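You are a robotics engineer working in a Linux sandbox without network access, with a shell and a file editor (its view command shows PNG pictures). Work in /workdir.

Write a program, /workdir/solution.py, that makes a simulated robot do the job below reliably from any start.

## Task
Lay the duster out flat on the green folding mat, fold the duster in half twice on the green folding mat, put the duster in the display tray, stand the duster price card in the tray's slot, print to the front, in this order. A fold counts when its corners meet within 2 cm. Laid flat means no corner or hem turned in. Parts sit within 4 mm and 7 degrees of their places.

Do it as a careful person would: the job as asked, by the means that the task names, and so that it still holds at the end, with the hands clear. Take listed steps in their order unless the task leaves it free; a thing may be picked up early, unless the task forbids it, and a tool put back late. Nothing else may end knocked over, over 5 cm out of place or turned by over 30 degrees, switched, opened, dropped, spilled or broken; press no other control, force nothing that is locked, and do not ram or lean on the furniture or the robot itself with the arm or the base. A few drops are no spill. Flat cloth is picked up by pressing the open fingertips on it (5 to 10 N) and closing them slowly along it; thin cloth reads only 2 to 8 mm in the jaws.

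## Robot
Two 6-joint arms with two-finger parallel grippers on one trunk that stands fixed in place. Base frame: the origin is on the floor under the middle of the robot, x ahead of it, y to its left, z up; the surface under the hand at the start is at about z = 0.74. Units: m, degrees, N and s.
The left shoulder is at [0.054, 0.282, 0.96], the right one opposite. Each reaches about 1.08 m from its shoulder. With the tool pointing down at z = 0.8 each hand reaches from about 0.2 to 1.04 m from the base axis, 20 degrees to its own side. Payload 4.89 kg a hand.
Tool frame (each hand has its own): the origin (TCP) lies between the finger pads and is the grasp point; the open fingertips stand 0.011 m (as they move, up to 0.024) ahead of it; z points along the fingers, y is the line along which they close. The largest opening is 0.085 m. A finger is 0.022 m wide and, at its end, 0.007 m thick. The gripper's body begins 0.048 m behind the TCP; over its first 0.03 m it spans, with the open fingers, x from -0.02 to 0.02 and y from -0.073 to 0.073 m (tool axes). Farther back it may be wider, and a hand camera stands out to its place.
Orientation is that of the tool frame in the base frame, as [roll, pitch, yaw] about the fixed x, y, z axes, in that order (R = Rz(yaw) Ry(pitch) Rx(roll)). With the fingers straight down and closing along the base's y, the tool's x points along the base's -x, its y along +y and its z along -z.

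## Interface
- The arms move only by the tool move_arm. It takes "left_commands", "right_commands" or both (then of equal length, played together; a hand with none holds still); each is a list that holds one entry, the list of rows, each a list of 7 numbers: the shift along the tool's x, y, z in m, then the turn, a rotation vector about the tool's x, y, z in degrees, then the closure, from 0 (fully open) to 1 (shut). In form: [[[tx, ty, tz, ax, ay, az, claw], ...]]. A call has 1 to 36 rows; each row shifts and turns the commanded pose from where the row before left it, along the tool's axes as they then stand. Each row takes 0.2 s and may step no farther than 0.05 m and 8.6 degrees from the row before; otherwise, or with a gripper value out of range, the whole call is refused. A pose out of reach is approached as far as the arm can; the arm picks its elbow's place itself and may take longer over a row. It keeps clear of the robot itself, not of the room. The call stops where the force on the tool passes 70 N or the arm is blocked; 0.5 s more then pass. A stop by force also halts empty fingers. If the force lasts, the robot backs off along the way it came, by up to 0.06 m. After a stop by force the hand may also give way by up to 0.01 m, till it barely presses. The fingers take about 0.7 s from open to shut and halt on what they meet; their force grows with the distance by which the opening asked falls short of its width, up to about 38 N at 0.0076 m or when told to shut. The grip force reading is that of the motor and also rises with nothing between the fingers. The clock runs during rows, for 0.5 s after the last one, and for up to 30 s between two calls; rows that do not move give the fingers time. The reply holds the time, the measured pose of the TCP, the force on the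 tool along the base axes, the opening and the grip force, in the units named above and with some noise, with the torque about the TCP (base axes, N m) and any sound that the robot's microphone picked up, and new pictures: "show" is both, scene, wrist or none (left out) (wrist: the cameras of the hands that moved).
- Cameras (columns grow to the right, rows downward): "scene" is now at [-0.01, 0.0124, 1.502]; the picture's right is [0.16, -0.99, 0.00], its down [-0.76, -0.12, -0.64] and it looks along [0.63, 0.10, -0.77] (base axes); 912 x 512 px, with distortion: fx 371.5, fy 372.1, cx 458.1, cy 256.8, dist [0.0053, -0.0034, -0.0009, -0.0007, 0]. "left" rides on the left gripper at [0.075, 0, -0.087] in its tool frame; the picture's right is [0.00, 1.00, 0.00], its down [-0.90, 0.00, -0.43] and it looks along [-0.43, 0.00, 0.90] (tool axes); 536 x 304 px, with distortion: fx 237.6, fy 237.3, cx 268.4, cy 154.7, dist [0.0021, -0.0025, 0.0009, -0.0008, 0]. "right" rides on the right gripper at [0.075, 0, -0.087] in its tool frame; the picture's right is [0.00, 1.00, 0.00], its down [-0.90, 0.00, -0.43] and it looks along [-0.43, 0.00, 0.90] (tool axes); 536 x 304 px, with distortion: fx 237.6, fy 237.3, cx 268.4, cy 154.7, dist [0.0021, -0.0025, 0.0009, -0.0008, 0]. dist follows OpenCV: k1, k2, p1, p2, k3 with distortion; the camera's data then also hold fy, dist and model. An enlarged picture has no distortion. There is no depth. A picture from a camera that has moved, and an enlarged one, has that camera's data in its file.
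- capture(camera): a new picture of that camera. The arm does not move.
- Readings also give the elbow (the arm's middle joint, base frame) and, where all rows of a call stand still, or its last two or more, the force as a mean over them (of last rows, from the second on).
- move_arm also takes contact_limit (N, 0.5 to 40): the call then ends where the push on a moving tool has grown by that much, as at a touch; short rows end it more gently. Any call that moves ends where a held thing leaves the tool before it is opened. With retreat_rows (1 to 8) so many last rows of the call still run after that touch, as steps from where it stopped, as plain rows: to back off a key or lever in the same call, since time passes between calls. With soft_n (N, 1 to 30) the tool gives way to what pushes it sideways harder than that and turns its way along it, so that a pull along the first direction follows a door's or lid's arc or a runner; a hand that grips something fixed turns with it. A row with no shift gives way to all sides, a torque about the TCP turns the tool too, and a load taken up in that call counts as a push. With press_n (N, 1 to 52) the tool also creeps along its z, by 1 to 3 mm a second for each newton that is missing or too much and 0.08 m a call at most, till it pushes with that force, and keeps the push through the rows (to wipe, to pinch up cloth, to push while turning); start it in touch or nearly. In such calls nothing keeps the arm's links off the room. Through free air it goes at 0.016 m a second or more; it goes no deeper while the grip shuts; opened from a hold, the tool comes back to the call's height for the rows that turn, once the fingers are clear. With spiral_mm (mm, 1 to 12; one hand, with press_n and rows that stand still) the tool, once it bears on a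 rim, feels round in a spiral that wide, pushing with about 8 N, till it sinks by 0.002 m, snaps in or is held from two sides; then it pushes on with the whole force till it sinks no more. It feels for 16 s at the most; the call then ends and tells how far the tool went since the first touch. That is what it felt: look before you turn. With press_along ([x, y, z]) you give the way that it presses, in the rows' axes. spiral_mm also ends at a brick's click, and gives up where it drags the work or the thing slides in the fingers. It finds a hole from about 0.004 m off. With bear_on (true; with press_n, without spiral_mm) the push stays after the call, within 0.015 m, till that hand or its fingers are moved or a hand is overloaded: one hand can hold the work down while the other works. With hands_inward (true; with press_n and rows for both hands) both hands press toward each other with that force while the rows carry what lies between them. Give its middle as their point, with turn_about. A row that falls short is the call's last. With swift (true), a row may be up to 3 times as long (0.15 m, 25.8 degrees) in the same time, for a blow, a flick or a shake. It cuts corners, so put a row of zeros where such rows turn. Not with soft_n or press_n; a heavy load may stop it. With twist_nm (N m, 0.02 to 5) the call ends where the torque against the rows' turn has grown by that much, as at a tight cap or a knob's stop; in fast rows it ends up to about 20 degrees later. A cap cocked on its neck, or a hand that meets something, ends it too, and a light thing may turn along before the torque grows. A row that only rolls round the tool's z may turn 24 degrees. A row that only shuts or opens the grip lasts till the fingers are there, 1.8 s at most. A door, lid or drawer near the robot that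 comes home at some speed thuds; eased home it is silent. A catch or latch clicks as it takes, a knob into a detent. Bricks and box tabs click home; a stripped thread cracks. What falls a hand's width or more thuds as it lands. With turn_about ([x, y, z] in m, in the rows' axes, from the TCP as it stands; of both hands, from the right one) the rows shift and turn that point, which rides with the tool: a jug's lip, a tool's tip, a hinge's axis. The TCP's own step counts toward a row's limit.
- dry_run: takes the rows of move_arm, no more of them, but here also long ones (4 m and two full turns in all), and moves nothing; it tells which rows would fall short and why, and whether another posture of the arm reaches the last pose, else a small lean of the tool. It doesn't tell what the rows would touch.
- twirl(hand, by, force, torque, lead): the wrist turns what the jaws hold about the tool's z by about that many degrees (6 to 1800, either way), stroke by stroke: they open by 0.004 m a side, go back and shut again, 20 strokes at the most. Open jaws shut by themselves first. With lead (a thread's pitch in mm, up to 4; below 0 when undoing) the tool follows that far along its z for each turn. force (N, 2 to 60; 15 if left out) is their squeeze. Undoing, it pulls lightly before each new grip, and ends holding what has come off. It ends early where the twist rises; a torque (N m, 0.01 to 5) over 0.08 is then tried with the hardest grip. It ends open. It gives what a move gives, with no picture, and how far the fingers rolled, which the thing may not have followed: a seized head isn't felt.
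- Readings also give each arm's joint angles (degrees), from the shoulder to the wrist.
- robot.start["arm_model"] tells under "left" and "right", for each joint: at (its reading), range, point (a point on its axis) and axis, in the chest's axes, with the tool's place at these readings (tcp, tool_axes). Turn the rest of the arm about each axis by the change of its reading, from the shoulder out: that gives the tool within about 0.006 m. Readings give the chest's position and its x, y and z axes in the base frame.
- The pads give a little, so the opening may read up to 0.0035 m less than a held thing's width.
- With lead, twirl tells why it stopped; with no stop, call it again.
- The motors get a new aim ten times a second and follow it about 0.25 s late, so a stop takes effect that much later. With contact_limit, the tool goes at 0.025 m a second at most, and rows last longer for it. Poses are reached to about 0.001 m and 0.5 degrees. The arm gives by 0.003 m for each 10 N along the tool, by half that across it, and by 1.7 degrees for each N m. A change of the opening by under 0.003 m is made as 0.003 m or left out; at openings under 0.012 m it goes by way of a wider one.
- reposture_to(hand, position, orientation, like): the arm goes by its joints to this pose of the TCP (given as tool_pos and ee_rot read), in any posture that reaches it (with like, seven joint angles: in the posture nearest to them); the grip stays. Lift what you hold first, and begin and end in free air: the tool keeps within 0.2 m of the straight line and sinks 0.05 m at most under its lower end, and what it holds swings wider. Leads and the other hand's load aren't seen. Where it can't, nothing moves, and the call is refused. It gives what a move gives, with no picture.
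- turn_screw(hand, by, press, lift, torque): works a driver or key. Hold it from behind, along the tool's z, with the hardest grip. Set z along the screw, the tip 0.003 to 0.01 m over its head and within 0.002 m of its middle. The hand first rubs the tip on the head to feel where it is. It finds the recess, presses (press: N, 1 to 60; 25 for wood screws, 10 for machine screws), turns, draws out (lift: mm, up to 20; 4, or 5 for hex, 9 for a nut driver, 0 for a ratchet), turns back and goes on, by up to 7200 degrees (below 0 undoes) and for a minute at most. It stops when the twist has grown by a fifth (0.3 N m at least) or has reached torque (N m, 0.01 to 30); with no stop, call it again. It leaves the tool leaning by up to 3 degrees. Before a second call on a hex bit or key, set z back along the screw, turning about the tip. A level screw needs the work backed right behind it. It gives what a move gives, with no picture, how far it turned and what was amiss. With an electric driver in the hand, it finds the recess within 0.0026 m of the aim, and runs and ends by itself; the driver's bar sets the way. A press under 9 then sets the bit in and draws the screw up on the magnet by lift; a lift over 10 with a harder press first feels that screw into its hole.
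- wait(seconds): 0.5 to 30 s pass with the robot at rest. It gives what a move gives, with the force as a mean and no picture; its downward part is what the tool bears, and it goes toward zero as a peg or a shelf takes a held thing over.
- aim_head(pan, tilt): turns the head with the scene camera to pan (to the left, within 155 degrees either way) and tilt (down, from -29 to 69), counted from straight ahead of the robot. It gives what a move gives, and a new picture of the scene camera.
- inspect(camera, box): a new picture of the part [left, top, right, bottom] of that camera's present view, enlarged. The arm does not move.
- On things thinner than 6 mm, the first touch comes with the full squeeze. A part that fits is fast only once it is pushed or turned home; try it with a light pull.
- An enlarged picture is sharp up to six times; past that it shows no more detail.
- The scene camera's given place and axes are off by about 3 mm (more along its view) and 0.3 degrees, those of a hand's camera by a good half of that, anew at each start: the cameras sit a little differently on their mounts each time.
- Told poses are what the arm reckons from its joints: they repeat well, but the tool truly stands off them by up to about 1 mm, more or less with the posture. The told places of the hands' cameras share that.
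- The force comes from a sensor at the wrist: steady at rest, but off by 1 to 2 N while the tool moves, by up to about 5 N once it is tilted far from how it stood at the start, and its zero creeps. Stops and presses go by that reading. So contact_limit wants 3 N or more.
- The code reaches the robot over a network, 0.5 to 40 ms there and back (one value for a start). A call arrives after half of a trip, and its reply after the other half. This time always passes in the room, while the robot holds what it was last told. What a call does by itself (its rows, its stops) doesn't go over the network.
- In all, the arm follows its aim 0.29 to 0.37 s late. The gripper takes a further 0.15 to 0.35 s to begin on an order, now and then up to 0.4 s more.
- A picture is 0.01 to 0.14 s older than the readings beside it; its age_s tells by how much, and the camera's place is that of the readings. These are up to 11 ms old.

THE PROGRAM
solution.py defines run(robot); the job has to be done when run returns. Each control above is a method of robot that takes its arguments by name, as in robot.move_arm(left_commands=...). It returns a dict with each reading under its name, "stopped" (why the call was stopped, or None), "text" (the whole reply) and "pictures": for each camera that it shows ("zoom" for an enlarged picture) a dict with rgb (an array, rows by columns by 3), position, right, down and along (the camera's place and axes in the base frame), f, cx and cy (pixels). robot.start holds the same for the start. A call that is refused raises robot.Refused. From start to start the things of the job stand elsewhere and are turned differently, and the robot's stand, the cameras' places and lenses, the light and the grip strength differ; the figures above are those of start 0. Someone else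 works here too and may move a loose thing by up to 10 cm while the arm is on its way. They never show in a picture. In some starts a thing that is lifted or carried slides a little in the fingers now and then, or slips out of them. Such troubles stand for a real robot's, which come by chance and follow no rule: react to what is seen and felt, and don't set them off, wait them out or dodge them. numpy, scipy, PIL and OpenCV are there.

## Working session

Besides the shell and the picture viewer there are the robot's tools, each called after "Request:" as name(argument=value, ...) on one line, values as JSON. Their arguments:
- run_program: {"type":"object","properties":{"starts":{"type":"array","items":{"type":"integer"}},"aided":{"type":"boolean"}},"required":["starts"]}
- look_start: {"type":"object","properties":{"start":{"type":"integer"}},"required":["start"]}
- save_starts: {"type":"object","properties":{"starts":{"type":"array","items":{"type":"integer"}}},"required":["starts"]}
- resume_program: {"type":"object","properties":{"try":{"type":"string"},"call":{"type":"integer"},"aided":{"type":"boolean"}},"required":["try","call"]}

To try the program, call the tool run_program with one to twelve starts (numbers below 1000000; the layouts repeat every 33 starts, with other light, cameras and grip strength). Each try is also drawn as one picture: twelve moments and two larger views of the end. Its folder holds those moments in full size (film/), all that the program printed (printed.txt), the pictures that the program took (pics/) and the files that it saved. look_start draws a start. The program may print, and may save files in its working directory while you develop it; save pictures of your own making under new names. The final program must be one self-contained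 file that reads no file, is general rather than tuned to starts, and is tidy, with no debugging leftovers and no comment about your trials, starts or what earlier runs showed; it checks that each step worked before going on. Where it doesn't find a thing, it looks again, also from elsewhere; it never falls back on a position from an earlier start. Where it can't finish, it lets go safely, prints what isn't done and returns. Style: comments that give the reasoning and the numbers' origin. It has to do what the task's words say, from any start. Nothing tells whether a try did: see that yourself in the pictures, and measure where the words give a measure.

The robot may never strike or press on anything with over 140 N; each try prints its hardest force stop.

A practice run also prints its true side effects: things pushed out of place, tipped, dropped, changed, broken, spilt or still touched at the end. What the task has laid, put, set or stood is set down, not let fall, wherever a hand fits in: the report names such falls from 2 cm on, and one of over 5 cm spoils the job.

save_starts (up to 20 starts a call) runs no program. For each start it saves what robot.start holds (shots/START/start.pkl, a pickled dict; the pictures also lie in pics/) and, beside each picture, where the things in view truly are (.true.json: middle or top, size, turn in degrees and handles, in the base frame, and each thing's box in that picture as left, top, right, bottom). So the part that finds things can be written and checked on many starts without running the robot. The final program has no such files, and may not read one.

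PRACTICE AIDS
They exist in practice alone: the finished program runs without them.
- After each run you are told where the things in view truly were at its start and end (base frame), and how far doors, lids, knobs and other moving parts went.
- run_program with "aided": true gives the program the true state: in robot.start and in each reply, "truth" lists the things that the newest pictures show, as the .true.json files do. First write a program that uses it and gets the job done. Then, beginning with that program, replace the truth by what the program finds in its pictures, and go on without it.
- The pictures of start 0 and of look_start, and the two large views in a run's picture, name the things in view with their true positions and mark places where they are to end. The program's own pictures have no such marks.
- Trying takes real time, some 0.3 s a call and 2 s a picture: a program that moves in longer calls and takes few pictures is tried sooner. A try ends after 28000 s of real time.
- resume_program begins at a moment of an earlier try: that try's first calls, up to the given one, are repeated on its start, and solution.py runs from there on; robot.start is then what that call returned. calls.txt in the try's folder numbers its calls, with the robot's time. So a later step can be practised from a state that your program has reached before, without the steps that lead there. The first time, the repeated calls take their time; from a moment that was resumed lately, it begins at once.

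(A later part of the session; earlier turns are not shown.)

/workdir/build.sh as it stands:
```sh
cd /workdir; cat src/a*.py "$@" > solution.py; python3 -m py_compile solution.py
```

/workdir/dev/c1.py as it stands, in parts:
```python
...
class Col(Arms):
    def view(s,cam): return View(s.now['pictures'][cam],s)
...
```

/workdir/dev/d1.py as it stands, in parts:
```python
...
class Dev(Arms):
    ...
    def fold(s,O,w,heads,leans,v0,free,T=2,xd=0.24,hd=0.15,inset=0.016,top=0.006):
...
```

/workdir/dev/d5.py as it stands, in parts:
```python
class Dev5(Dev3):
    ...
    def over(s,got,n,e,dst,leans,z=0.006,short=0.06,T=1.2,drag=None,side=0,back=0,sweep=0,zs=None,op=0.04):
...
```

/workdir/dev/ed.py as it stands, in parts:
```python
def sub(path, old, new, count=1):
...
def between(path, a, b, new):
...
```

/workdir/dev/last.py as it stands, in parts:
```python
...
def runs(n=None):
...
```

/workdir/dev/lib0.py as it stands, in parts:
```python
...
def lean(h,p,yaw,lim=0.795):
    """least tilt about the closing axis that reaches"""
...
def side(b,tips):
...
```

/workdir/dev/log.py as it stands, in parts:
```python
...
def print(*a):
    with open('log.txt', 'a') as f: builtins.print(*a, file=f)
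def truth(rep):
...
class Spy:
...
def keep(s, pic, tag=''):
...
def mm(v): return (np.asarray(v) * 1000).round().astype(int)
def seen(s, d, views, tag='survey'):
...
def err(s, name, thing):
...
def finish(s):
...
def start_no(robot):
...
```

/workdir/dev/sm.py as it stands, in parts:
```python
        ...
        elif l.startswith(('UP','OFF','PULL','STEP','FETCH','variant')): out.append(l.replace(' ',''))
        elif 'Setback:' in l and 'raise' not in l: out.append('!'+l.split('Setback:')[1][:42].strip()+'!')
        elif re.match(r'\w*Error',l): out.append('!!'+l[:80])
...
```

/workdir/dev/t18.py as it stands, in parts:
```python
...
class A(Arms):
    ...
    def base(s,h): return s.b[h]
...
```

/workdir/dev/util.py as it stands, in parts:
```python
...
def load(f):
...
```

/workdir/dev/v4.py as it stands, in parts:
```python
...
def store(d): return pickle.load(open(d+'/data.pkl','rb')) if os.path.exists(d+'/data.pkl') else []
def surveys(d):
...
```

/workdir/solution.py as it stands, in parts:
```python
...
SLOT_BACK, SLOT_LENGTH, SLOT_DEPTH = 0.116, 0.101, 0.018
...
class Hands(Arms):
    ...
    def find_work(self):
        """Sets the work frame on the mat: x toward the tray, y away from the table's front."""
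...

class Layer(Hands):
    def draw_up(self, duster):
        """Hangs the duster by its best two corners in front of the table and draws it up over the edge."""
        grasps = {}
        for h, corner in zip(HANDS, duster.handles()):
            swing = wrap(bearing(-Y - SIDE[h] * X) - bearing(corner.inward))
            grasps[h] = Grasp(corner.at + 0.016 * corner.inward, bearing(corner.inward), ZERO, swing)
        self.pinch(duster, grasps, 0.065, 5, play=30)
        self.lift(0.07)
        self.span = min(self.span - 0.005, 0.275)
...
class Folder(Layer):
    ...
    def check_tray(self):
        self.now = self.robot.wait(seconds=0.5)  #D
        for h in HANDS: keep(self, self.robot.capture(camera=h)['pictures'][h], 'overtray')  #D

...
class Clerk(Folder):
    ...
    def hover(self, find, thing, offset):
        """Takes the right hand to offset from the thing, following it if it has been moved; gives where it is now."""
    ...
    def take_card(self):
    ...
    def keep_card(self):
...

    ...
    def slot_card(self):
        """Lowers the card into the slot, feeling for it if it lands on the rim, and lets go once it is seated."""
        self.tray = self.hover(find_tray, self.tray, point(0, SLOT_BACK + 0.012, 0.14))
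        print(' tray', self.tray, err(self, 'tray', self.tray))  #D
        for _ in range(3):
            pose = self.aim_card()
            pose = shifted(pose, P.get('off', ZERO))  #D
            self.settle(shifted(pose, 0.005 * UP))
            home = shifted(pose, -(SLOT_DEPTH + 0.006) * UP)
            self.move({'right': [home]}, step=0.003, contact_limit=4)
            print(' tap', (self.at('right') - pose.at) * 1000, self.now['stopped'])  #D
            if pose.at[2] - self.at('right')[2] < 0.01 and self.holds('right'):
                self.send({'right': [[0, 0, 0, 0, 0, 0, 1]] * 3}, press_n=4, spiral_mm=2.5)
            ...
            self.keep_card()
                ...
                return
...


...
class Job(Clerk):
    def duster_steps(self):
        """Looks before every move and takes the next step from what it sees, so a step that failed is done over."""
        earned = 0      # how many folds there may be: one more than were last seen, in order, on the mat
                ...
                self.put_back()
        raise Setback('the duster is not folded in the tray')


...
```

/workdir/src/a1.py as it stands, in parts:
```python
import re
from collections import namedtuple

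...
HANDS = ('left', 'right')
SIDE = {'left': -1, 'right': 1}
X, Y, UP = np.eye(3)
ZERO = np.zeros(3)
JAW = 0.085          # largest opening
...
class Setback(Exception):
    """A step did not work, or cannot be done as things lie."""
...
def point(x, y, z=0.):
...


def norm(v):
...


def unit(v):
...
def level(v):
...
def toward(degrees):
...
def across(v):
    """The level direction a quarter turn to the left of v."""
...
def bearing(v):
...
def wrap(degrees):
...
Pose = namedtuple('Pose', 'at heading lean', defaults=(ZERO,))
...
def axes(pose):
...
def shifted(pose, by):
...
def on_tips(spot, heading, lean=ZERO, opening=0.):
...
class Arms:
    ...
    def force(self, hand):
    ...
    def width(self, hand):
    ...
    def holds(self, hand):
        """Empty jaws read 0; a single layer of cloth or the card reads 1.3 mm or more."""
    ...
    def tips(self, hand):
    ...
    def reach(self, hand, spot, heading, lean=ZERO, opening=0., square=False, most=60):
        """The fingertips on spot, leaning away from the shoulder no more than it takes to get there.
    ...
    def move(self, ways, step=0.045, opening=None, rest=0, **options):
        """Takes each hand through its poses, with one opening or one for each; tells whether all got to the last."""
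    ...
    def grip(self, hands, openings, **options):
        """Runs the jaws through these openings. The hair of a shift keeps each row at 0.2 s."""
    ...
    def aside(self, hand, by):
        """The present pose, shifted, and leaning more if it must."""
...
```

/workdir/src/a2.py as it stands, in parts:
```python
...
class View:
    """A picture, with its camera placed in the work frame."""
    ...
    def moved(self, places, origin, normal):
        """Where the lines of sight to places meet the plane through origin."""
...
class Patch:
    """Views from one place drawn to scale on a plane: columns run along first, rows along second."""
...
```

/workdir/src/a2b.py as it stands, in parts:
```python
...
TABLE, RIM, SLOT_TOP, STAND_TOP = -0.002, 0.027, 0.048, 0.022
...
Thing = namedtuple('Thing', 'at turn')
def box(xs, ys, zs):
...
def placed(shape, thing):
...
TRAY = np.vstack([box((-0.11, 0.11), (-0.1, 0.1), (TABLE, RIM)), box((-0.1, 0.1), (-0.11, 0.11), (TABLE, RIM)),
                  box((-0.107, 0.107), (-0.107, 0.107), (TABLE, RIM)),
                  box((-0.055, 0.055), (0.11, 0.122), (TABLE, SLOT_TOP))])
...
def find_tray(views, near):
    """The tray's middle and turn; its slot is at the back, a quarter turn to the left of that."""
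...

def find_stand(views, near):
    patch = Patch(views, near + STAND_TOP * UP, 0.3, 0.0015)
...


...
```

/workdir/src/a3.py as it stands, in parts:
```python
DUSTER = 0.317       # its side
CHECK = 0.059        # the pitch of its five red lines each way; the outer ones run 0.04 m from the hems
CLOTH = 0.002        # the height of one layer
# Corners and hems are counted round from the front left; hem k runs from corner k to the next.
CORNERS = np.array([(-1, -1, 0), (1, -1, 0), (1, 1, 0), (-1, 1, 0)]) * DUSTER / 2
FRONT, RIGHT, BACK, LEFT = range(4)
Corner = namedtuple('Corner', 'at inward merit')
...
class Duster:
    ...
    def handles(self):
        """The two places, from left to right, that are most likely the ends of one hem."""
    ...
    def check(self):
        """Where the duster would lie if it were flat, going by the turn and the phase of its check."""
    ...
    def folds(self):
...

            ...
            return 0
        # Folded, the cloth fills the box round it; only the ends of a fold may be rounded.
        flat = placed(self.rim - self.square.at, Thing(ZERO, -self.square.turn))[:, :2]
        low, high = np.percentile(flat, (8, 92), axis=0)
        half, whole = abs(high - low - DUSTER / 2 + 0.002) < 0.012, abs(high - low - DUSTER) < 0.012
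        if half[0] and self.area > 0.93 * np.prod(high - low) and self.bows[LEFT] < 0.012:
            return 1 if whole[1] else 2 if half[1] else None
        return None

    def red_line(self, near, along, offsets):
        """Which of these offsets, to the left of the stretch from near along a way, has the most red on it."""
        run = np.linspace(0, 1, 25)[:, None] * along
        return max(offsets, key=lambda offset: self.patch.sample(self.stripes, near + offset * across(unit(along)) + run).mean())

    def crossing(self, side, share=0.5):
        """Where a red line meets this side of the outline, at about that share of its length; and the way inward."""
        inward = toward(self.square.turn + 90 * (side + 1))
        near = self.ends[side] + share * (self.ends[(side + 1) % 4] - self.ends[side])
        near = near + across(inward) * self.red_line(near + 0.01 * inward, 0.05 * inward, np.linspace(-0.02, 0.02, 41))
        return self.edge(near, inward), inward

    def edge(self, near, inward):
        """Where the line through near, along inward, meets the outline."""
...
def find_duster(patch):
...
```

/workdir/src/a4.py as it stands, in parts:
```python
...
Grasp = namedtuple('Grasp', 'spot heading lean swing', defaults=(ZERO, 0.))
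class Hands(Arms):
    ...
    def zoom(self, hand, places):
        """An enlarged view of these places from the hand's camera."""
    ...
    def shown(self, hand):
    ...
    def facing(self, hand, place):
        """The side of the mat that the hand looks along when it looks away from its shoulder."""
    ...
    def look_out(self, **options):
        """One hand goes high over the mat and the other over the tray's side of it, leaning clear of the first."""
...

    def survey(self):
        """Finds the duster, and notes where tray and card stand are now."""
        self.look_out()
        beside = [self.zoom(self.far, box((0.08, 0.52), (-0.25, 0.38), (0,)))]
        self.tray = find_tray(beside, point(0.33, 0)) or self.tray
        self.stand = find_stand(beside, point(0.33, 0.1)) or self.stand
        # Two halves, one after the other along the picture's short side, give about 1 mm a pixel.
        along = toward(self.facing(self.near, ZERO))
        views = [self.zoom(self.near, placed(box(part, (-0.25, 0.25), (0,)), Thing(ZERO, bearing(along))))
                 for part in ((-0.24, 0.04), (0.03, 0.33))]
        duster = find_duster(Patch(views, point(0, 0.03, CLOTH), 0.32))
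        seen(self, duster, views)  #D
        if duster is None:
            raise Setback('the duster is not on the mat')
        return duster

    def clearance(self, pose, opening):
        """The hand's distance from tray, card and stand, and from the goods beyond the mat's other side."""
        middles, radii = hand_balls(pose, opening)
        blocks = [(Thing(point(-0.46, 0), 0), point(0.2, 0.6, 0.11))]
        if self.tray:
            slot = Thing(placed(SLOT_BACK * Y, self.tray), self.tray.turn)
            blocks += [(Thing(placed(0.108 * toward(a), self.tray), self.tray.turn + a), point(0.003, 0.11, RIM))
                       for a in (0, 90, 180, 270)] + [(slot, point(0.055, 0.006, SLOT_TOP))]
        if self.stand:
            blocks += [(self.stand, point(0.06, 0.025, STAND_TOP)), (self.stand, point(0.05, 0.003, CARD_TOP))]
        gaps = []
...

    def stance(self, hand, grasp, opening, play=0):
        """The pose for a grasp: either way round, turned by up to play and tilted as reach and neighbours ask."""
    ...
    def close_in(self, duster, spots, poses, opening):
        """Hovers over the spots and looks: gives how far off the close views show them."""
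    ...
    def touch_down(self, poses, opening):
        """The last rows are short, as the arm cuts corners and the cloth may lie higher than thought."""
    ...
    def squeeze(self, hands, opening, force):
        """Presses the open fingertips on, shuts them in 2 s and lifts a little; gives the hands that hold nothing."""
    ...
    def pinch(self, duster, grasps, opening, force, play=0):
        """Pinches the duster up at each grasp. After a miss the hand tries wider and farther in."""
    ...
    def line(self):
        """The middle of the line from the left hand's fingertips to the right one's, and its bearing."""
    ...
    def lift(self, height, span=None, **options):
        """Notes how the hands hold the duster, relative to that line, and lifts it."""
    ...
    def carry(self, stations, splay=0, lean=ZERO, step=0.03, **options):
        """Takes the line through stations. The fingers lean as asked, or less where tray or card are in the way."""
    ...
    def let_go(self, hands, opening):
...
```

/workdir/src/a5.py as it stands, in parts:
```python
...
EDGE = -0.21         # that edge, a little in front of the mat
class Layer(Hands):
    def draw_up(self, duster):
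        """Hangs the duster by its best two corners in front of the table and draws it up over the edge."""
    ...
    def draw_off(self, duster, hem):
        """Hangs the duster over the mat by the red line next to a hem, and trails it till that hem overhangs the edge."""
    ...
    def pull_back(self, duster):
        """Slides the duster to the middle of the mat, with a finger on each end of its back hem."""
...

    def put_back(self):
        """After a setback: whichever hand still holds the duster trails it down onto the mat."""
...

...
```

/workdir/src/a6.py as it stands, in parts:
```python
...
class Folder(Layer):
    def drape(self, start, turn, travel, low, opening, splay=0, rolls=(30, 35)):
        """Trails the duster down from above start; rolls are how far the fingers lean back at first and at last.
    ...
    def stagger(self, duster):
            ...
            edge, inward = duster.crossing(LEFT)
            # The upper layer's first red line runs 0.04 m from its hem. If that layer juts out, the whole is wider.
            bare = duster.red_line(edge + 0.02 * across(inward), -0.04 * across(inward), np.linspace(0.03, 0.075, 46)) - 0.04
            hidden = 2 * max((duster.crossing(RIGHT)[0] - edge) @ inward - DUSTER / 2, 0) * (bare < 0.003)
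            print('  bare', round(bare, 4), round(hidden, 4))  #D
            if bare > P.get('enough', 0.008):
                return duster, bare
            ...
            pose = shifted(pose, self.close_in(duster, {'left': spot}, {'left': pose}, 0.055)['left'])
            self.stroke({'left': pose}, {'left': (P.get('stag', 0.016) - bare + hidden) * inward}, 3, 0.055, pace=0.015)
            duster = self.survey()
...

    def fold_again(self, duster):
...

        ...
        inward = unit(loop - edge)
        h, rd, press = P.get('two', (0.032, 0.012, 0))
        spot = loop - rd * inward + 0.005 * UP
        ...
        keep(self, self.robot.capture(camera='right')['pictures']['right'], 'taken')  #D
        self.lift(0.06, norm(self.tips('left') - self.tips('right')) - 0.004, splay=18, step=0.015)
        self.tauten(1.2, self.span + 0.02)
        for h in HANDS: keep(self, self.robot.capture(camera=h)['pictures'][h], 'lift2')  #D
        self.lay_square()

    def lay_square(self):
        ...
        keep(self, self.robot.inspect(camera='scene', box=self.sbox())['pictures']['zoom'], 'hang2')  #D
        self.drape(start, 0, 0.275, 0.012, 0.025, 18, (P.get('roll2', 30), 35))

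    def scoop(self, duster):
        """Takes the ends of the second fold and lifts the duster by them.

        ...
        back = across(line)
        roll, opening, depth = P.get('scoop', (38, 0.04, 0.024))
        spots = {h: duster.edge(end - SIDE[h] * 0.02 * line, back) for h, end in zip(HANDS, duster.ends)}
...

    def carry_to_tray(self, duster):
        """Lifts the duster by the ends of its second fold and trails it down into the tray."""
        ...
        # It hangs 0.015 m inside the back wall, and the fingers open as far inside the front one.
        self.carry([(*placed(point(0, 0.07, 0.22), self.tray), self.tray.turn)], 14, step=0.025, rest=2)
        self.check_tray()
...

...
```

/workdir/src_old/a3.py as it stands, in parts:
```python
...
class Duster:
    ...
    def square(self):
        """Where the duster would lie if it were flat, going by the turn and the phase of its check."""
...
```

```bash
cd /workdir/dev; cat ed.py; cat > e1.py <<'E'
from ed import *
# --- a3: stricter folds, gap
between('a3', "        # Folded, the cloth fills the box round it", "    def red_line(", '''        # Folded, the cloth fills the box round it; only the ends of a fold may be rounded.
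        flat = placed(self.rim - self.square.at, Thing(ZERO, -self.square.turn))[:, :2]
        low, high = np.percentile(flat, (8, 92), axis=0)
        half, whole = abs(high - low - DUSTER / 2 + 0.002) < 0.012, abs(high - low - DUSTER) < 0.012
        if not half[0] or self.area < 0.93 * np.prod(high - low) or self.bows[LEFT] > 0.012:
            return None
        if whole[1]:
            return 1
        return 2 if half[1] and sides.min() > 0.14 and self.bows.max() < 0.016 else None

    def gap(self):
        """How far the top layer's back left corner lies short of those under it, going by its outer red lines."""
        right = toward(self.square.turn)
        back = across(right)
        near = self.rim[np.linalg.norm(self.rim - self.ends[3], axis=1) < 0.06]
        corner = right * np.percentile(near @ right, 5) + back * np.percentile(near @ back, 95)
        offsets = np.linspace(0.025, 0.075, 51)
        return np.hypot(self.red_line(corner - 0.02 * back, -0.05 * back, offsets) - MARGIN,
                        self.red_line(corner + 0.07 * right, -0.05 * right, offsets) - MARGIN)

''')
sub('a3', "CHECK = 0.059        # the pitch of its five red lines each way; the outer ones run 0.04 m from the hems\n", "CHECK = 0.059        # the pitch of its five red lines each way\nMARGIN = 0.04        # from the outer lines to the hems\n")
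# --- a4: survey
between('a4', "    def survey(self):", "    def clearance(", '''    def survey(self):
        """Finds the duster, and notes where tray and card stand are now."""
        self.look_out()
        beside = [self.zoom(self.far, box((0.08, 0.52), (-0.25, 0.38), (0,)))]
        self.tray = find_tray(beside, point(0.33, 0)) or self.tray
        self.stand = find_stand(beside, point(0.33, 0.1)) or self.stand
        # Two halves, one after the other along the picture's short side, give about 1 mm a pixel.
        along = toward(self.facing(self.near, ZERO))
        views = [self.zoom(self.near, placed(box(part, (-0.25, 0.25), (0,)), Thing(ZERO, bearing(along))))
                 for part in ((-0.24, 0.04), (0.03, 0.33))]
        duster = find_duster(Patch(views, point(0, 0.03, CLOTH), 0.32))
        seen(self, duster, views)  #D
        if duster and duster.middle[0] < 0.19:
            return duster
        # Else it is on the tray's side, or farther off: then it is found in the cameras' whole pictures first.
        for hand in (self.far, self.near):
            whole = View(self.robot.capture(camera=hand)['pictures'][hand], self)
            rough = find_duster(Patch([whole], point(0.1, 0.05, 4 * CLOTH), (0.55, 0.4), 0.002))
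            if rough:
                views = [self.zoom(hand, np.vstack([rough.rim - 0.04, rough.rim + 0.04]) * [1, 1, 0])]
                duster = find_duster(Patch(views, rough.middle, 0.25)) or rough
                seen(self, duster, views, 'tray')  #D
                return duster
        raise Setback('the duster is nowhere to be seen')

''')
# --- a5
between('a5', "    def put_back(self):", None, '''    def shake_out(self, duster, choice):
        """Hangs the duster from one corner, so that its folds fall open. Pinched well inside, only the top layer comes up."""
        corners = sorted(duster.corners(), key=lambda corner: -corner.merit)[:3]
        corners = corners[choice % 3:] + corners[:choice % 3] + [Corner(duster.middle, X, 0)]
        for corner, hand in itertools.product(corners, (self.near, self.far)):
            grasp = Grasp(level(corner.at) + P.get('inset', 0.045) * corner.inward + 4 * CLOTH * UP, bearing(corner.inward))
            try:
                self.stance(hand, grasp, 0.045, play=45)
            except Setback:
                continue
            self.park(OTHER[hand])
            self.pinch(duster, {hand: grasp}, 0.045, 5, play=45)
            return self.trail(hand)
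        raise Setback('no hand can get at the duster')

    def trail(self, hand):
        """Lifts the duster clear with one hand, its diagonal being 0.45 m, and trails it down across the mat."""
        way = toward(30)
        spots = [point(*self.tips(hand)[:2], 0.46)] + [point(0.14, 0.1, height) - run * way for run, height in
                                                       ((0.33, 0.46), (0.22, 0.33), (0.11, 0.2), (0.03, 0.07), (0, 0.015))]
        outs = [level(spot - self.base(hand)) for spot in spots]
        spots = [spot - unit(out) * max(norm(out) - 0.95, 0) for spot, out in zip(spots, outs)]      # kept within reach
        self.move({hand: [self.reach(hand, spot, self.pose(hand).heading, most=70) for spot in spots]}, step=0.035)
        self.let_go([hand], 0.05)

    def park(self, hand):
        """Draws the hand back toward its shoulder; the left one also turns off to its own side."""
        out = bearing(-self.base(hand)) + 40 * (hand == 'left')
        self.move({hand: [self.aside(hand, max(0.3 - self.tips(hand)[2], 0) * UP),
                          Pose(level(self.base(hand)) + 0.4 * toward(out) + 0.35 * UP, out)]})

    def put_back(self):
        """After a setback: the duster is let go where it lies, or else trailed down onto the mat by one hand."""
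        holding = [h for h in (self.near, self.far) if self.holds(h)]
        if any(self.tips(h)[2] > 0.08 or self.tips(h)[1] < EDGE + 0.05 for h in holding):
            self.let_go([OTHER[holding[0]]], 0.05)
            self.park(OTHER[holding[0]])
            self.trail(holding[0])
        else:
            self.let_go(HANDS, 0.05)
''')
sub('a1', "import re\n", "import itertools\n")
sub('a1', "SIDE = {'left': -1, 'right': 1}\n", "SIDE = {'left': -1, 'right': 1}\nOTHER = {'left': 'right', 'right': 'left'}\n")
# --- a6
between('a6', "        h, rd, press = P.get('two'", "        self.lift(0.06, norm(", '''        spot = loop - 0.006 * inward + 0.005 * UP
        pose = self.stance('right', Grasp(spot, bearing(-inward), -14 * inward), 0.05)
        pose = shifted(pose, self.close_in(duster, {'right': spot}, {'right': pose}, 0.05)['right'])
        strip = edge + (0.45 * bare + 0.01) * inward
        self.pinch(duster, {'left': Grasp(strip + CLOTH * UP, bearing(inward), 30 * inward)}, 0.055, 7)
        # Lifted by 0.035 m, the ridge runs right across to the first fold.
        self.move({'left': [self.reach('left', strip + 0.004 * inward + 0.035 * UP, *self.pose('left')[1:])]}, step=0.015, rest=1)
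        for deeper in (0, 0.008):
            self.touch_down({'right': shifted(pose, -deeper * inward)}, 0.05)
            if not self.squeeze(['right'], 0.05, 5):
                break
        keep(self, self.robot.capture(camera='right')['pictures']['right'], 'taken')  #D
''')
sub('a6', "        for h in HANDS: keep(self, self.robot.capture(camera=h)['pictures'][h], 'lift2')  #D\n", "")
sub('a6', "(P.get('roll2', 30), 35)", "(20, 35)")
sub('a6', "np.linspace(0.03, 0.075, 46)) - 0.04", "np.linspace(0.03, 0.075, 46)) - MARGIN")
sub('a6', "The upper layer's first red line runs 0.04 m from its hem. If that", "The upper layer's first red line tells where its hem is. If that")
sub('a6', "P.get('enough', 0.008)", "0.008"); sub('a6', "P.get('stag', 0.016)", "0.016")
between('a6', "        roll, opening, depth = P.get('scoop'", "    def carry_to_tray", '''        roll, opening = 32, 0.04
        spots = {h: duster.edge(end - SIDE[h] * 0.02 * line, back) for h, end in zip(HANDS, duster.ends)}
        poses = {h: self.stance(h, Grasp(spots[h] + 0.023 * back, bearing(-SIDE[h] * line), roll * back - SIDE[h] * 14 * line), 0)
                 for h in HANDS}
        print(' stance', *[(h, round(p.heading), p.lean[:2].round()) for h, p in poses.items()])  #D
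        # Seen from an upright hand, the fold's height does not shift its place across the fold.
        offsets = self.close_in(duster, spots, {h: p._replace(lean=-SIDE[h] * 14 * line) for h, p in poses.items()}, opening)
        openings = np.linspace(opening, 0, 8)
        for depth in (0.023, 0.028):
            ways = {}
            for h, pose in poses.items():
                lower = axes(pose)[:, 1] * -np.sign(axes(pose)[2, 1])
                ways[h] = [on_tips(spots[h] + (depth + offsets[h] @ back) * back + level(lower) * o / 2, *pose[1:], o) for o in openings]
            self.touch_down({h: shifted(ways[h][0], -0.015 * back) for h in ways}, opening)
            self.move(ways, step=0.008, opening=openings, rest=3)
            print(' squeeze', [self.width(h) for h in HANDS], self.force('left'), self.force('right'))  #D
            # The outer layer alone reads 2 mm.
            poses = {h: pose for h, pose in poses.items() if self.width(h) < 0.0026}
            if not poses or depth > 0.025:
                break
            self.grip(list(poses), [opening] * 3)
        self.lift(0.02, splay=14, lean=roll * back, step=0.02)
        middle, turn = self.line()
        self.carry([(*(middle + run * back)[:2], z, turn) for run, z in ((0.03, 0.08), (0.08, 0.16), (0.1, 0.2))], 14, step=0.025)
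        print(' held', [self.width(h) for h in HANDS], self.force('left') - self.force('right'))  #D

    def lay_again(self, duster):
        """Hanging once more lets a layer that was slid back come forward again."""
        self.scoop(duster)
        self.lay_square()

''')
between('a6', "        self.carry([(*placed(point(0, 0.07, 0.22), self.tray)", None, '''        self.carry([(*placed(point(0, 0.06, 0.22), self.tray), self.tray.turn)], 14, step=0.025, rest=2, show='wrist')
        if not tray_stays(self.shown('right'), self.tray):
            raise Setback('the tray has been moved')
        self.carry([(*placed(point(0, 0.088, 0.18), self.tray), self.tray.turn)], 14, step=0.02)
        self.drape(placed(point(0, 0.088, 0.002), self.tray), self.tray.turn, 0.166, 0.012, 0.025, 14, (0, 20))

    def in_tray(self, duster):
        ends = placed(duster.ends - self.tray.at, Thing(ZERO, -self.tray.turn)) if self.tray else np.ones((1, 3))
        return np.abs(ends[:, :2]).max() < 0.107
''')
sub('a2b', "def find_stand(", '''def tray_stays(view, tray):
    """Whether the red in a view that shows only part of the tray still lies within its known outline."""
    patch = Patch([view], tray.at + RIM * UP, 0.25, 0.002)
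    outline = view.moved(placed(TRAY, tray), patch.corner, UP)
    fan = np.array([toward(a) for a in range(0, 360, 15)]).T
    red = patch.places[ndimage.binary_opening(patch.red(), iterations=2)]
    astray = ((red @ fan - (outline @ fan).max(0)).max(1) > 0.012).sum() * patch.pitch ** 2
    print('  tray red', len(red) * patch.pitch ** 2, astray)  #D
    return astray < 5e-4


def find_stand(''')
E
python3 e1.py; cat > ../src/a8.py <<'E'


# ---------------------------------------------------------------- the job

class Job(Clerk):
    def duster_steps(self):
        """Looks before every move and takes the next step from what it sees, so a step that failed is done over."""
        earned = 0      # how many folds there may be: one more than were last seen, in order, on the mat
        plan = ['up']   # the next moves toward laying it flat
        shakes = setbacks = 0
        relaid = False
        for _ in range(P.get('moves', 60)):
            try:
                duster = self.survey()
                folds = duster.folds()
                gap = duster.gap() if folds == 2 else 0
                if folds == 2: print('  gap', round(gap, 4))  #D
                if P.get('spoil') == (folds, earned): P['spoil'] = folds = None; print('SPOIL')  #D
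                if folds == 2 and earned == 3 and self.in_tray(duster) and gap < 0.014:
                    return
                if folds is not None and folds <= earned and np.abs(duster.ends[:, :2]).max() < 0.2 and setbacks < 3:
                    print('STEP', folds)  #D
                    if folds == 0 and 'spoil' in P and not P['spoil']: return  #D
                    plan = ['shake']
                    if folds < 2:
                        earned, relaid = folds + 1, False
                        (self.fold_once, self.fold_again)[folds](duster)
                    elif gap > 0.009 and not relaid:
                        relaid = True
                        self.lay_again(duster)
                    elif gap < 0.014:
                        earned = 3
                        self.carry_to_tray(duster)
                    else:
                        earned = 0
                    setbacks = 0
                    continue
                earned = 0
                if setbacks > 1 or not plan or plan[0] == 'shake' or abs(duster.middle[0]) > 0.17:
                    print('SHAKE')  #D
                    plan, shakes = ['up'], shakes + 1
                    self.shake_out(duster, shakes // 2)
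                elif (duster.rim[:, 1] < EDGE + 0.01).sum() > 50 and duster.area > 0.5 * DUSTER ** 2:
                    print('PULL')  #D
                    self.pull_back(duster)
                elif plan[0] == 'up' or duster.area < 0.62 * DUSTER ** 2:
                    print('UP')  #D
                    ups = ups + 1 if plan[0] != 'up' else 1
                    plan = [FRONT] + [RIGHT] * 4 + ['up'] if ups < 3 else ['shake']
                    self.draw_up(duster)
                else:
                    print('OFF', plan[0])  #D
                    self.draw_off(duster, plan.pop(0))
                setbacks = 0
            except Setback as setback:
                print('Setback:', setback)
                setbacks += 1
                self.put_back()
        raise Setback('the duster is not folded in the tray')
E
cd ..; sed -i 's/^        if l.startswith((.SURVEY.,.TRAY.))/&/; s/(.UP.,.OFF.,.PULL.,.STEP.,.FETCH.,.variant.)/("UP","OFF","PULL","STEP","SHAKE","SPOIL","variant")/' dev/sm.py; grep -n SHAKE dev/sm.py; sed -n '/def scoop/,$p' src/a6.py | head -12
```

```text
def sub(path, old, new, count=1):
    path='/workdir/src/'+path+'.py'; s=open(path).read(); assert old in s, (path, old[:60]); open(path,'w').write(s.replace(old,new,count))
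def between(path, a, b, new):
    path='/workdir/src/'+path+'.py'; s=open(path).read(); i=s.index(a); j=s.index(b,i) if b else len(s); open(path,'w').write(s[:i]+new+s[j:])
17:        elif l.startswith(("UP","OFF","PULL","STEP","SHAKE","SPOIL","variant")): out.append(l.replace(' ',''))
    def scoop(self, duster):
        """Takes the ends of the second fold and lifts the duster by them.

        A finger drawn over the top would shift the upper half. So the hands lean far over: the upper
        finger comes straight down, while the lower one slides along the mat and under the fold."""
        line = unit(duster.ends[1] - duster.ends[0])
        back = across(line)
        roll, opening = 32, 0.04
        spots = {h: duster.edge(end - SIDE[h] * 0.02 * line, back) for h, end in zip(HANDS, duster.ends)}
        poses = {h: self.stance(h, Grasp(spots[h] + 0.023 * back, bearing(-SIDE[h] * line), roll * back - SIDE[h] * 14 * line), 0)
                 for h in HANDS}
        print(' stance', *[(h, round(p.heading), p.lean[:2].round()) for h, p in poses.items()])  #D
```

```bash
cd /workdir; cat > src/a8.py <<'E'


# ---------------------------------------------------------------- the job

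GAP = 0.014          # of the 0.02 m that the corners may be apart, the layers' heights take the rest


class Job(Clerk):
    def duster_steps(self):
        """Looks before every move and takes the next step from what it sees, so a step that failed is done over."""
        earned = 0      # how many folds there may be: one more than were last seen, in order, on the mat
        setbacks, step = 0, None
        for _ in range(P.get('moves', 60)):
            try:
                duster = self.survey()
                folds = duster.folds()
                gap = duster.gap() if folds == 2 else 0
                if folds == 2: print('  gap', round(gap, 4))  #D
                if P.get('spoil') == (folds, earned): P['spoil'] = folds = None; print('SPOIL')  #D
                if folds == 0 and 'spoil' in P and not P['spoil']: return  #D
                if earned == 3 and folds == 2 and gap < GAP and self.in_tray(duster):
                    return
                if folds is None or folds > earned or np.abs(duster.ends[:, :2]).max() > 0.2 or setbacks > 2:
                    step = self.open_out
                elif gap > 0.009 and step != self.lay_again:
                    step = self.lay_again
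                else:
                    step = (self.fold_once, self.fold_again, self.carry_to_tray)[folds] if gap < GAP else self.open_out
                if step == self.open_out:
                    earned = 0
                else:
                    earned, self.plan = folds + 1, []
                    print('STEP', folds, 'again' * (step == self.lay_again))  #D
                step(duster)
                setbacks = 0
            except Setback as setback:
                print('Setback:', setback)
                setbacks += 1
                if setbacks > 1:
                    self.plan = []
                self.put_back()
        raise Setback('the duster is not folded in the tray')
E
cd dev; cat > e2.py <<'E'
from ed import *
sub('a5', "class Layer(Hands):\n", '''# One round of moves: up over the edge by two corners, then hem after hem; all that once more if need be.
ROUND = (['up', FRONT] + [RIGHT] * 3) * 2


class Layer(Hands):
    def __init__(self, robot):
        super().__init__(robot)
        self.plan, self.shakes = list(ROUND), 0

    def open_out(self, duster):
        """The next move toward laying the duster flat. When the plan has run out, it is shaken out for a new round."""
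        spread = duster.area / DUSTER ** 2
        if abs(duster.middle[0]) > 0.17:
            self.plan = []
        if self.plan and spread > 0.5 and (duster.rim[:, 1] < EDGE + 0.01).sum() > 50:
            print('PULL')  #D
            return self.pull_back(duster)
        while self.plan and self.plan[0] != 'up' and spread < 0.62:      # the hems are not yet where they can be told
            self.plan.pop(0)
        if not self.plan:
            print('SHAKE')  #D
            self.plan = list(ROUND)
            return self.shake_out(duster)
        move = self.plan.pop(0)
        print('UP' if move == 'up' else f'OFF {move}')  #D
        return self.draw_up(duster) if move == 'up' else self.draw_off(duster, move)

''')
sub('a5', "def shake_out(self, duster, choice):", "def shake_out(self, duster):")
sub('a5', "        corners = corners[choice % 3:] + corners[:choice % 3] + [Corner(duster.middle, X, 0)]\n", '''        first = self.shakes // 2 % 3      # a corner that has not served twice gives way to the next best
        corners = corners[first:] + corners[:first] + [Corner(duster.middle, X, 0)]
        self.shakes += 1
''')
E
python3 e2.py; cat > k7.py <<'E'
STARTS = [6, 13, 24, 1, 4, 7, 9, 10, 11, 12, 14, 16]
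def run(robot):
    s = Job(Spy(robot)); k = STARTS.index(start_no(robot)); P['moves'] = 18
    if k >= 3: P['spoil'] = ((2, 3), (2, 2), (2, 3), (2, 2), (1, 1), (2, 3), (2, 2), (1, 1), (2, 3))[k - 3]; print('variant', P['spoil'])
    try:
        s.find_work(); s.duster_steps()
        if k < 3:
            s.look_out(); s.take_card(); s.slot_card()
    except Exception as e:
        print('FAIL', traceback.format_exc()[-700:])
    finish(s)
E
cd ..; python3 - <<'E'
import sys; sys.path.insert(0,'dev')
from ed import *
sub('a7', "        self.tray = self.hover(find_tray, self.tray, point(0, SLOT_BACK + 0.012, 0.14))\n        print(' tray', self.tray, err(self, 'tray', self.tray))  #D\n", "        self.move({'right': [self.reach('right', placed(point(0, SLOT_BACK + 0.012, 0.13), self.tray), self.tray.turn + 180)]}, step=0.03)\n        self.keep_card()\n")
E
sh build.sh dev/log.py dev/k7.py; python3 -m pyflakes solution.py 2>/dev/null | head; python3 - <<'E'
import sys; sys.path.insert(0,'/workdir/dev')
from v4 import *
import glob
ns={}; exec(open('/workdir/solution.py').read().replace("with open('log.txt', 'a') as f: builtins.print(*a, file=f)","builtins.print(*a)"),ns)
for d in glob.glob('/workdir/runs/051_*')[:7]:
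    S=store(d); K=[e for e in S if e['tag']=='overtray']
    if not K: continue
    F=Fr(K[1]['frame']); t=[e for e in S if e['tag']=='beside'][-1]; tray=ns['find_tray']([ns['View'](t['pic'],F)],point(0.33,0))
    for off in (ZERO,point(0.025,0),point(0,-0.025),point(-0.025,0),point(0,0.025)): ns['tray_stays'](ns['View'](K[1]['pic'],F),tray._replace(at=tray.at+off))
    print()
E
```

```text
  tray red 0.040228 0.0
  tray red 0.040271999999999995 0.001756
  tray red 0.040152 0.002204
  tray red 0.040271999999999995 0.0016519999999999998
  tray red 0.040152 0.0025239999999999998

  tray red 0.041791999999999996 0.0
  tray red 0.041676 0.001308
  tray red 0.041828 0.001584
  tray red 0.041676 0.0016359999999999999
  tray red 0.041828 0.002496

  tray red 0.042623999999999995 0.0
  tray red 0.04254 0.0017239999999999998
  tray red 0.042628 0.0024519999999999998
  tray red 0.04254 0.001888
  tray red 0.042628 0.0027919999999999998

  tray red 0.041139999999999996 0.0
  tray red 0.040895999999999995 0.001676
  tray red 0.041296 0.002384
  tray red 0.040895999999999995 0.001676
  tray red 0.041296 0.0024519999999999998

  tray red 0.037716 0.0
  tray red 0.037828 0.001784
  tray red 0.037424 0.000808
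  tray red 0.037828 0.0010199999999999999
  tray red 0.037424 0.002048
```

```bash
cd /workdir; cat > dev/k8.py <<'E'
def run(robot):
    s = Job(Spy(robot)); P['moves'] = 2; s.plan = []
    try:
        s.find_work(); s.duster_steps()
    except Exception as e:
        print('FAIL', traceback.format_exc()[-300:])
    s.survey(); finish(s)
E
sh build.sh dev/log.py dev/k8.py
```

```text
(no output)
```

Request:
run_program(starts=[17,18,19,20], aided=true)

```text
start 17: the program ran to its end; ended at 85 s after 37 calls; force stops 0; side effects: none; picture: runs/052_start17/film.png
truly, at the start (base frame, m): duster middle [0.803, 0.225, 0.759], its own corners [[0.787, 0.333, 0.743], [0.704, 0.221, 0.754], [0.734, 0.103, 0.743], [0.91, 0.236, 0.743]], 40% lying open; green folding mat top [0.741, 0.242, 0.742], turned -135.0 degrees; tray top [0.462, 0.04, 0.744], turned -135.0 degrees; duster price card middle [0.702, -0.145, 0.782], turned -170.0 degrees; display tray middle [0.466, 0.036, 0.765], turned -135.0 degrees; card stand middle [0.702, -0.146, 0.752], turned -170.0 degrees; travel bottle middle [0.858, 0.528, 0.793], turned -163.0 degrees; price ticket middle [0.946, 0.483, 0.808], turned -135.0 degrees; travel bottle middle [0.9, 0.592, 0.793], turned -150.0 degrees; price ticket middle [1.007, 0.543, 0.808], turned -135.0 degrees; travel bottle middle [0.964, 0.634, 0.793], turned -95.0 degrees
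truly, at the end (base frame, m): duster middle [0.789, 0.161, 0.755], its own corners [[0.88, 0.234, 0.763], [0.71, 0.206, 0.749], [0.686, 0.082, 0.76], [0.69, 0.199, 0.746]], 28% lying open; green folding mat top [0.741, 0.242, 0.742], turned -135.0 degrees; tray top [0.462, 0.04, 0.744], turned -135.0 degrees; duster price card middle [0.702, -0.145, 0.782], turned -170.0 degrees; display tray middle [0.466, 0.036, 0.765], turned -135.0 degrees

start 18: the program ran to its end; ended at 82 s after 42 calls; force stops 0; side effects: none; picture: runs/052_start18/film.png
truly, at the start (base frame, m): duster middle [0.793, 0.138, 0.762], its own corners [[0.798, 0.248, 0.743], [0.699, 0.128, 0.743], [0.721, 0.041, 0.743], [0.916, 0.153, 0.743]], 37% lying open; green folding mat top [0.741, 0.171, 0.742], turned -135.0 degrees; tray top [0.462, -0.03, 0.744], turned -135.0 degrees; duster price card middle [0.564, -0.181, 0.782], turned -137.0 degrees; card stand middle [0.564, -0.182, 0.752], turned -137.0 degrees; travel bottle middle [0.858, 0.457, 0.793], turned -163.0 degrees; price ticket middle [0.946, 0.412, 0.808], turned -135.0 degrees; display tray middle [0.466, -0.035, 0.765], turned -135.0 degrees; travel bottle middle [0.9, 0.521, 0.793], turned -150.0 degrees
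truly, at the end (base frame, m): duster middle [0.792, 0.152, 0.748], its own corners [[0.852, 0.282, 0.743], [0.622, 0.23, 0.743], [0.721, -0.062, 0.75], [0.801, 0.241, 0.743]], 61% lying open; green folding mat top [0.741, 0.171, 0.742], turned -135.0 degrees; tray top [0.462, -0.03, 0.744], turned -135.0 degrees; duster price card middle [0.564, -0.181, 0.782], turned -137.0 degrees; display tray middle [0.466, -0.035, 0.765], turned -135.0 degrees; card stand middle [0.564, -0.182, 0.752], turned -137.0 degrees

start 19: the program ran to its end; ended at 77 s after 38 calls; force stops 0; side effects: none; picture: runs/052_start19/film.png
truly, at the start (base frame, m): duster middle [0.761, 0.173, 0.76], its own corners [[0.756, 0.26, 0.743], [0.675, 0.177, 0.743], [0.677, 0.071, 0.743], [0.907, 0.177, 0.743]], 36% lying open; green folding mat top [0.741, 0.171, 0.742], turned -135.0 degrees; tray top [0.462, -0.03, 0.744], turned -135.0 degrees; duster price card middle [0.684, -0.215, 0.782], turned -142.0 degrees; card stand middle [0.685, -0.216, 0.752], turned -142.0 degrees; display tray middle [0.466, -0.035, 0.765], turned -135.0 degrees; travel bottle middle [0.858, 0.457, 0.793], turned -163.0 degrees
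truly, at the end (base frame, m): duster middle [0.811, 0.164, 0.748], its own corners [[0.835, 0.258, 0.743], [0.648, 0.261, 0.743], [0.72, -0.043, 0.753], [0.81, 0.218, 0.749]], 62% lying open; green folding mat top [0.741, 0.171, 0.742], turned -135.0 degrees; tray top [0.462, -0.03, 0.744], turned -135.0 degrees; duster price card middle [0.684, -0.215, 0.782], turned -142.0 degrees; display tray middle [0.466, -0.035, 0.765], turned -135.0 degrees

start 20: the program ran to its end; ended at 98 s after 42 calls; force stops 0; side effects: none; picture: runs/052_start20/film.png
truly, at the start (base frame, m): duster middle [0.766, 0.211, 0.763], its own corners [[0.771, 0.313, 0.743], [0.674, 0.217, 0.769], [0.694, 0.132, 0.743], [0.915, 0.207, 0.743]], 33% lying open; green folding mat top [0.741, 0.242, 0.742], turned -135.0 degrees; tray top [0.462, 0.04, 0.744], turned -135.0 degrees; duster price card middle [0.749, -0.095, 0.782], turned -136.0 degrees; display tray middle [0.466, 0.036, 0.765], turned -135.0 degrees; card stand middle [0.749, -0.096, 0.752], turned -136.0 degrees; travel bottle middle [0.858, 0.528, 0.793], turned -163.0 degrees; price ticket middle [0.946, 0.483, 0.808], turned -135.0 degrees; travel bottle middle [0.9, 0.592, 0.793], turned -150.0 degrees
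truly, at the end (base frame, m): duster middle [0.744, 0.18, 0.753], its own corners [[0.88, 0.209, 0.743], [0.692, 0.357, 0.743], [0.636, 0.224, 0.743], [0.807, 0.135, 0.758]], 46% lying open; green folding mat top [0.741, 0.242, 0.742], turned -135.0 degrees; tray top [0.462, 0.04, 0.744], turned -135.0 degrees; duster price card middle [0.749, -0.095, 0.782], turned -136.0 degrees; display tray middle [0.466, 0.036, 0.765], turned -135.0 degrees
```

```bash
cd /workdir; python3 dev/sm.py 52; python3 dev/v4.py 52 0,1,2 6
```

```text
17: 0:N/0.39 SHAKE 1:N/0.32 UP !the duster is not folded in the tray! 2:N/0.28 END t 84.5 real 325

18: 0:N/0.35 SHAKE 1:N/0.28 UP !the duster is not folded in the tray! 2:N/0.61[65,236] END t 82.2 real 300

19: 0:N/0.34 SHAKE 1:N/0.28 UP !the duster is not folded in the tray! 2:N/0.6[48,187] END t 76.4 real 261

20: 0:N/0.31 SHAKE 1:N/0.24[59,101,116,138] UP !the duster is not folded in the tray! 2:N/0.45 END t 97.8 real 397
```

View /workdir/view/v.png

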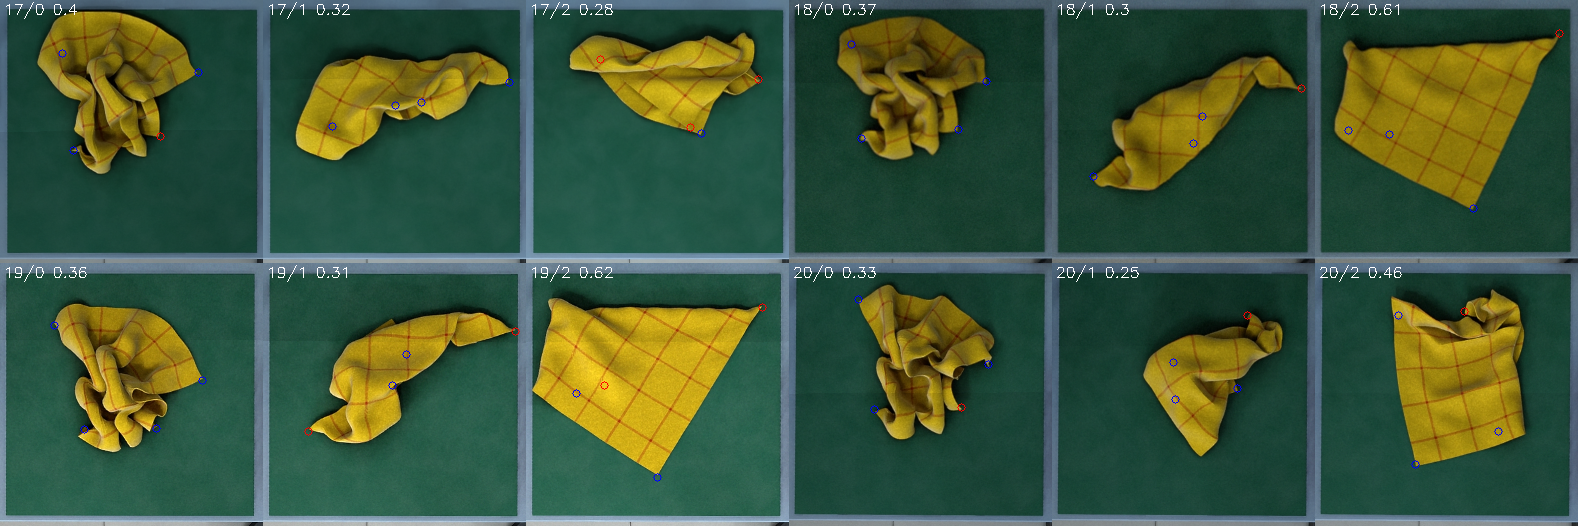

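```bash
cd /workdir/dev; cat > e3.py <<'E'
from ed import *
between('a3', "    def handles(self):", "    def check(self):", '''    def handles(self, ahead, tried):
        """The two places, for the left hand and the right, that are most likely the ends of one hem.

        The arms would cross if the line between them pointed too near ahead; places just tried are not taken again."""
        def worth(pair):
            a, b = pair
            span, line = norm(b.at - a.at), unit(b.at - a.at)
            one_sided = abs(np.sign((self.cells - a.at) @ across(line)).mean())
            again = all(any(norm(level(c.at - place)) < 0.06 for place in tried) for c in pair)
            return (1.3 * (a.merit + b.merit) + 0.4 * one_sided + 8 * min(span, 0.3) - 30 * max(span - DUSTER - 0.02, 0)
                    - 30 * max(0.16 - span, 0) - 0.6 * (1 - line[0]) - 1.5 * again)
        pairs = [(a, b) for a, b in itertools.permutations(self.corners(), 2)
                 if -170 < wrap(bearing(b.at - a.at) - ahead) < -20]
        if not pairs:
            raise Setback('the duster shows no two corners')
        return max(pairs, key=worth)

''')
E
cat > t22.py <<'E'
from v4 import *
import pickle
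out={}
for n in (29,32,44,45,46,47,50,51,52):
  for d in runs(str(n)):
    try: Q=surveys(d)
    except Exception: continue
    for k,(v,t,F,tt) in enumerate(Q[:3 if n==52 else 2]):
        D=find_duster(Patch(v,point(0,0.03,0.002),0.32))
        if k==0 or n==52:
            a,b=D.handles() if sys.argv[1]=='old' else D.handles(135,[point(-0.14,0.135),point(0.14,0.135)] if k==2 else [])
            out[d[-12:],k]=(a.at,b.at)
        elif sys.argv[1]=='new': print(round(D.area/DUSTER**2,2),(np.linalg.norm(np.roll(D.ends,-1,0)-D.ends,axis=1)*1000).astype(int),int(D.square.turn),end=' | ')
if sys.argv[1]=='old': pickle.dump(out,open('/tmp/h.pkl','wb'))
else:
    old=pickle.load(open('/tmp/h.pkl','rb')); print(len(old))
    for k in out:
        if np.abs(np.array(old[k])-out[k]).max()>0.01 or '052' in k[0]: print(k,(np.array(old[k])[:,:2]*1000).astype(int).ravel(),(np.array(out[k])[:,:2]*1000).astype(int).ravel())
E
python3 t22.py old; python3 e3.py; python3 t22.py new | tr -s ' '
```

```text
0.86 [302 309 274 260] -2 | 0.84 [312 286 288 296] 1 | 0.73 [262 313 310 207] -22 | 0.73 [286 301 277 264] -9 | 0.74 [282 304 301 222] -15 | 0.81 [311 306 310 221] -12 | 0.85 [309 300 280 257] -7 | 0.89 [313 295 280 321] 3 | 0.81 [268 318 297 269] -13 | 0.71 [258 309 270 246] -14 | 0.74 [277 269 265 292] 3 | 0.9 [312 306 271 307] -3 | 0.72 [253 315 302 207] -22 | 0.76 [288 301 289 261] -8 | 0.83 [314 312 309 232] -12 | 0.79 [310 295 283 258] -8 | 0.92 [313 292 287 317] 4 | 0.86 [313 315 303 242] -12 | 0.69 [272 299 262 247] -12 | 0.82 [313 302 290 223] -12 | 0.77 [290 277 280 300] 1 | 0.76 [310 307 270 204] -19 | 0.93 [314 305 261 313] 5 | 0.92 [313 303 311 287] -2 | 0.85 [313 293 277 298] 0 | 0.85 [313 274 306 291] -3 | 0.78 [288 295 297 257] -8 | 0.83 [288 303 270 301] -2 | 0.83 [312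 312 302 220] -11 | 0.82 [293 295 287 263] -8 | 0.9 [315 318 304 258] -12 | 0.84 [309 284 284 304] 1 | 0.83 [313 275 256 297] 2 | 0.75 [308 293 282 212] -18 | 0.82 [314 273 267 294] 4 | 0.92 [314 314 301 289] -5 | 0.85 [313 310 278 280] -2 | 0.85 [288 307 289 287] -5 | 0.8 [307 270 285 279] 2 | 0.75 [256 303 240 299] 0 | 0.89 [314 307 291 287] -2 | 0.87 [312 301 299 291] -2 | 0.91 [313 304 300 292] -3 | 0.92 [313 306 310 295] -2 | 0.94 [314 301 314 290] -2 | 0.87 [312 299 291 290] -3 | 0.92 [315 298 313 286] -1 | 0.87 [314 304 298 290] -2 | 0.79 [308 269 277 287] 4 | 0.92 [314 306 304 295] -4 | 0.92 [313 301 309 291] -4 | 0.87 [313 309 301 290] -2 | 0.88 [313 298 302 295] -2 | 0.9 [312 308 309 280] -1 | 0.91 [313 303 309 289] -1 | 0.89 [315 294 297 298] -1 | 0.89 [314 305 317 268] -4 | 0.83 [312 303 302 263] -3 | 0.92 [315 307 309 294] 0 | 0.91 [313 301 307 295] -2 | 0.78 [306 262 278 284] 0 | 0.95 [314 304 313 296] -4 | 0.86 [311 305 301 291] -3 | 0.88 [314 300 301 289] -2 | 0.88 [314 302 297 290] -2 | 0.89 [312 307 302 293] 0 | 0.87 [313 299 302 292] -2 | 0.87 [312 299 290 296] -1 | 0.89 [314 309 309 269] -7 | 0.89 [310 302 303 295] 1 | 0.85 [315 301 291 270] -5 | 0.92 [314 306 302 293] -4 | 0.85 [314 298 282 276] -2 | 0.86 [288 310 296 286] -5 | 0.75 [285 300 291 260] -9 | 0.77 [277 273 273 301] 2 | 0.82 [272 296 272 294] -3 | 0.82 [315 270 284 277] 2 | 0.93 [316 299 314 291] -4 | 0.89 [310 300 313 275] -1 | 0.87 [314 305 302 291] -3 | 0.86 [312 304 302 294] -4 | 0.87 [313 299 305 277] -1 | 0.92 [314 305 306 295] -3 | 0.76 [272 292 269 294] -1 | 0.82 [313 277 288 287] -4 | 0.76 [287 301 288 258] -9 | 0.82 [310 269 285 299] -2 | 0.74 [249 262 256 308] 5 | 0.77 [293 273 260 289] 6 | 0.87 [312 298 288 291] -1 | 0.87 [311 291 299 294] -2 | 0.91 [314 302 308 293] -3 | 0.86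 [311 311 298 274] -6 | 0.91 [313 300 308 293] -1 | 108
('s/029_start2', 0) [-135 160 124 174] [-85 16 124 174]
('/029_start13', 0) [-86 246 134 74] [-77 -7 134 74]
('/029_start32', 0) [-125 136 136 144] [-25 -52 136 144]
('/032_start13', 0) [-87 247 132 75] [-77 -5 132 75]
('/032_start32', 0) [-125 137 136 144] [-25 -52 136 144]
('s/044_start2', 0) [-135 161 124 174] [-85 16 124 174]
('s/045_start2', 0) [-135 159 124 174] [-85 17 124 174]
('s/050_start2', 0) [-135 159 124 173] [-85 16 124 173]
('/050_start32', 0) [-126 136 136 143] [-25 -53 136 143]
('s/051_start2', 0) [-135 161 123 173] [-85 16 123 173]
('/052_start17', 0) [-149 108 103 93] [-149 108 103 93]
('/052_start17', 1) [-154 -22 107 38] [-154 -22 107 38]
('/052_start17', 2) [-138 102 138 156] [-138 102 69 -2]
('/052_start18', 0) [-126 155 104 80] [-126 155 104 80]
('/052_start18', 1) [-109 18 187 68] [-47 -91 187 68]
('/052_start18', 2) [-177 0 41 -122] [-177 0 41 -122]
('/052_start19', 0) [-122 114 111 25] [-122 114 111 25]
('/052_start19', 1) [-102 3 190 102] [-102 3 190 102]
('/052_start19', 2) [-198 7 -1 -127] [-198 7 -1 -127]
('/052_start20', 0) [-97 146 117 87] [-97 146 117 87]
('/052_start20', 1) [-63 31 155 72] [ 27 -97 155 72]
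('/052_start20', 2) [ -48 -112 124 -62] [ -48 -112 124 -62]
```

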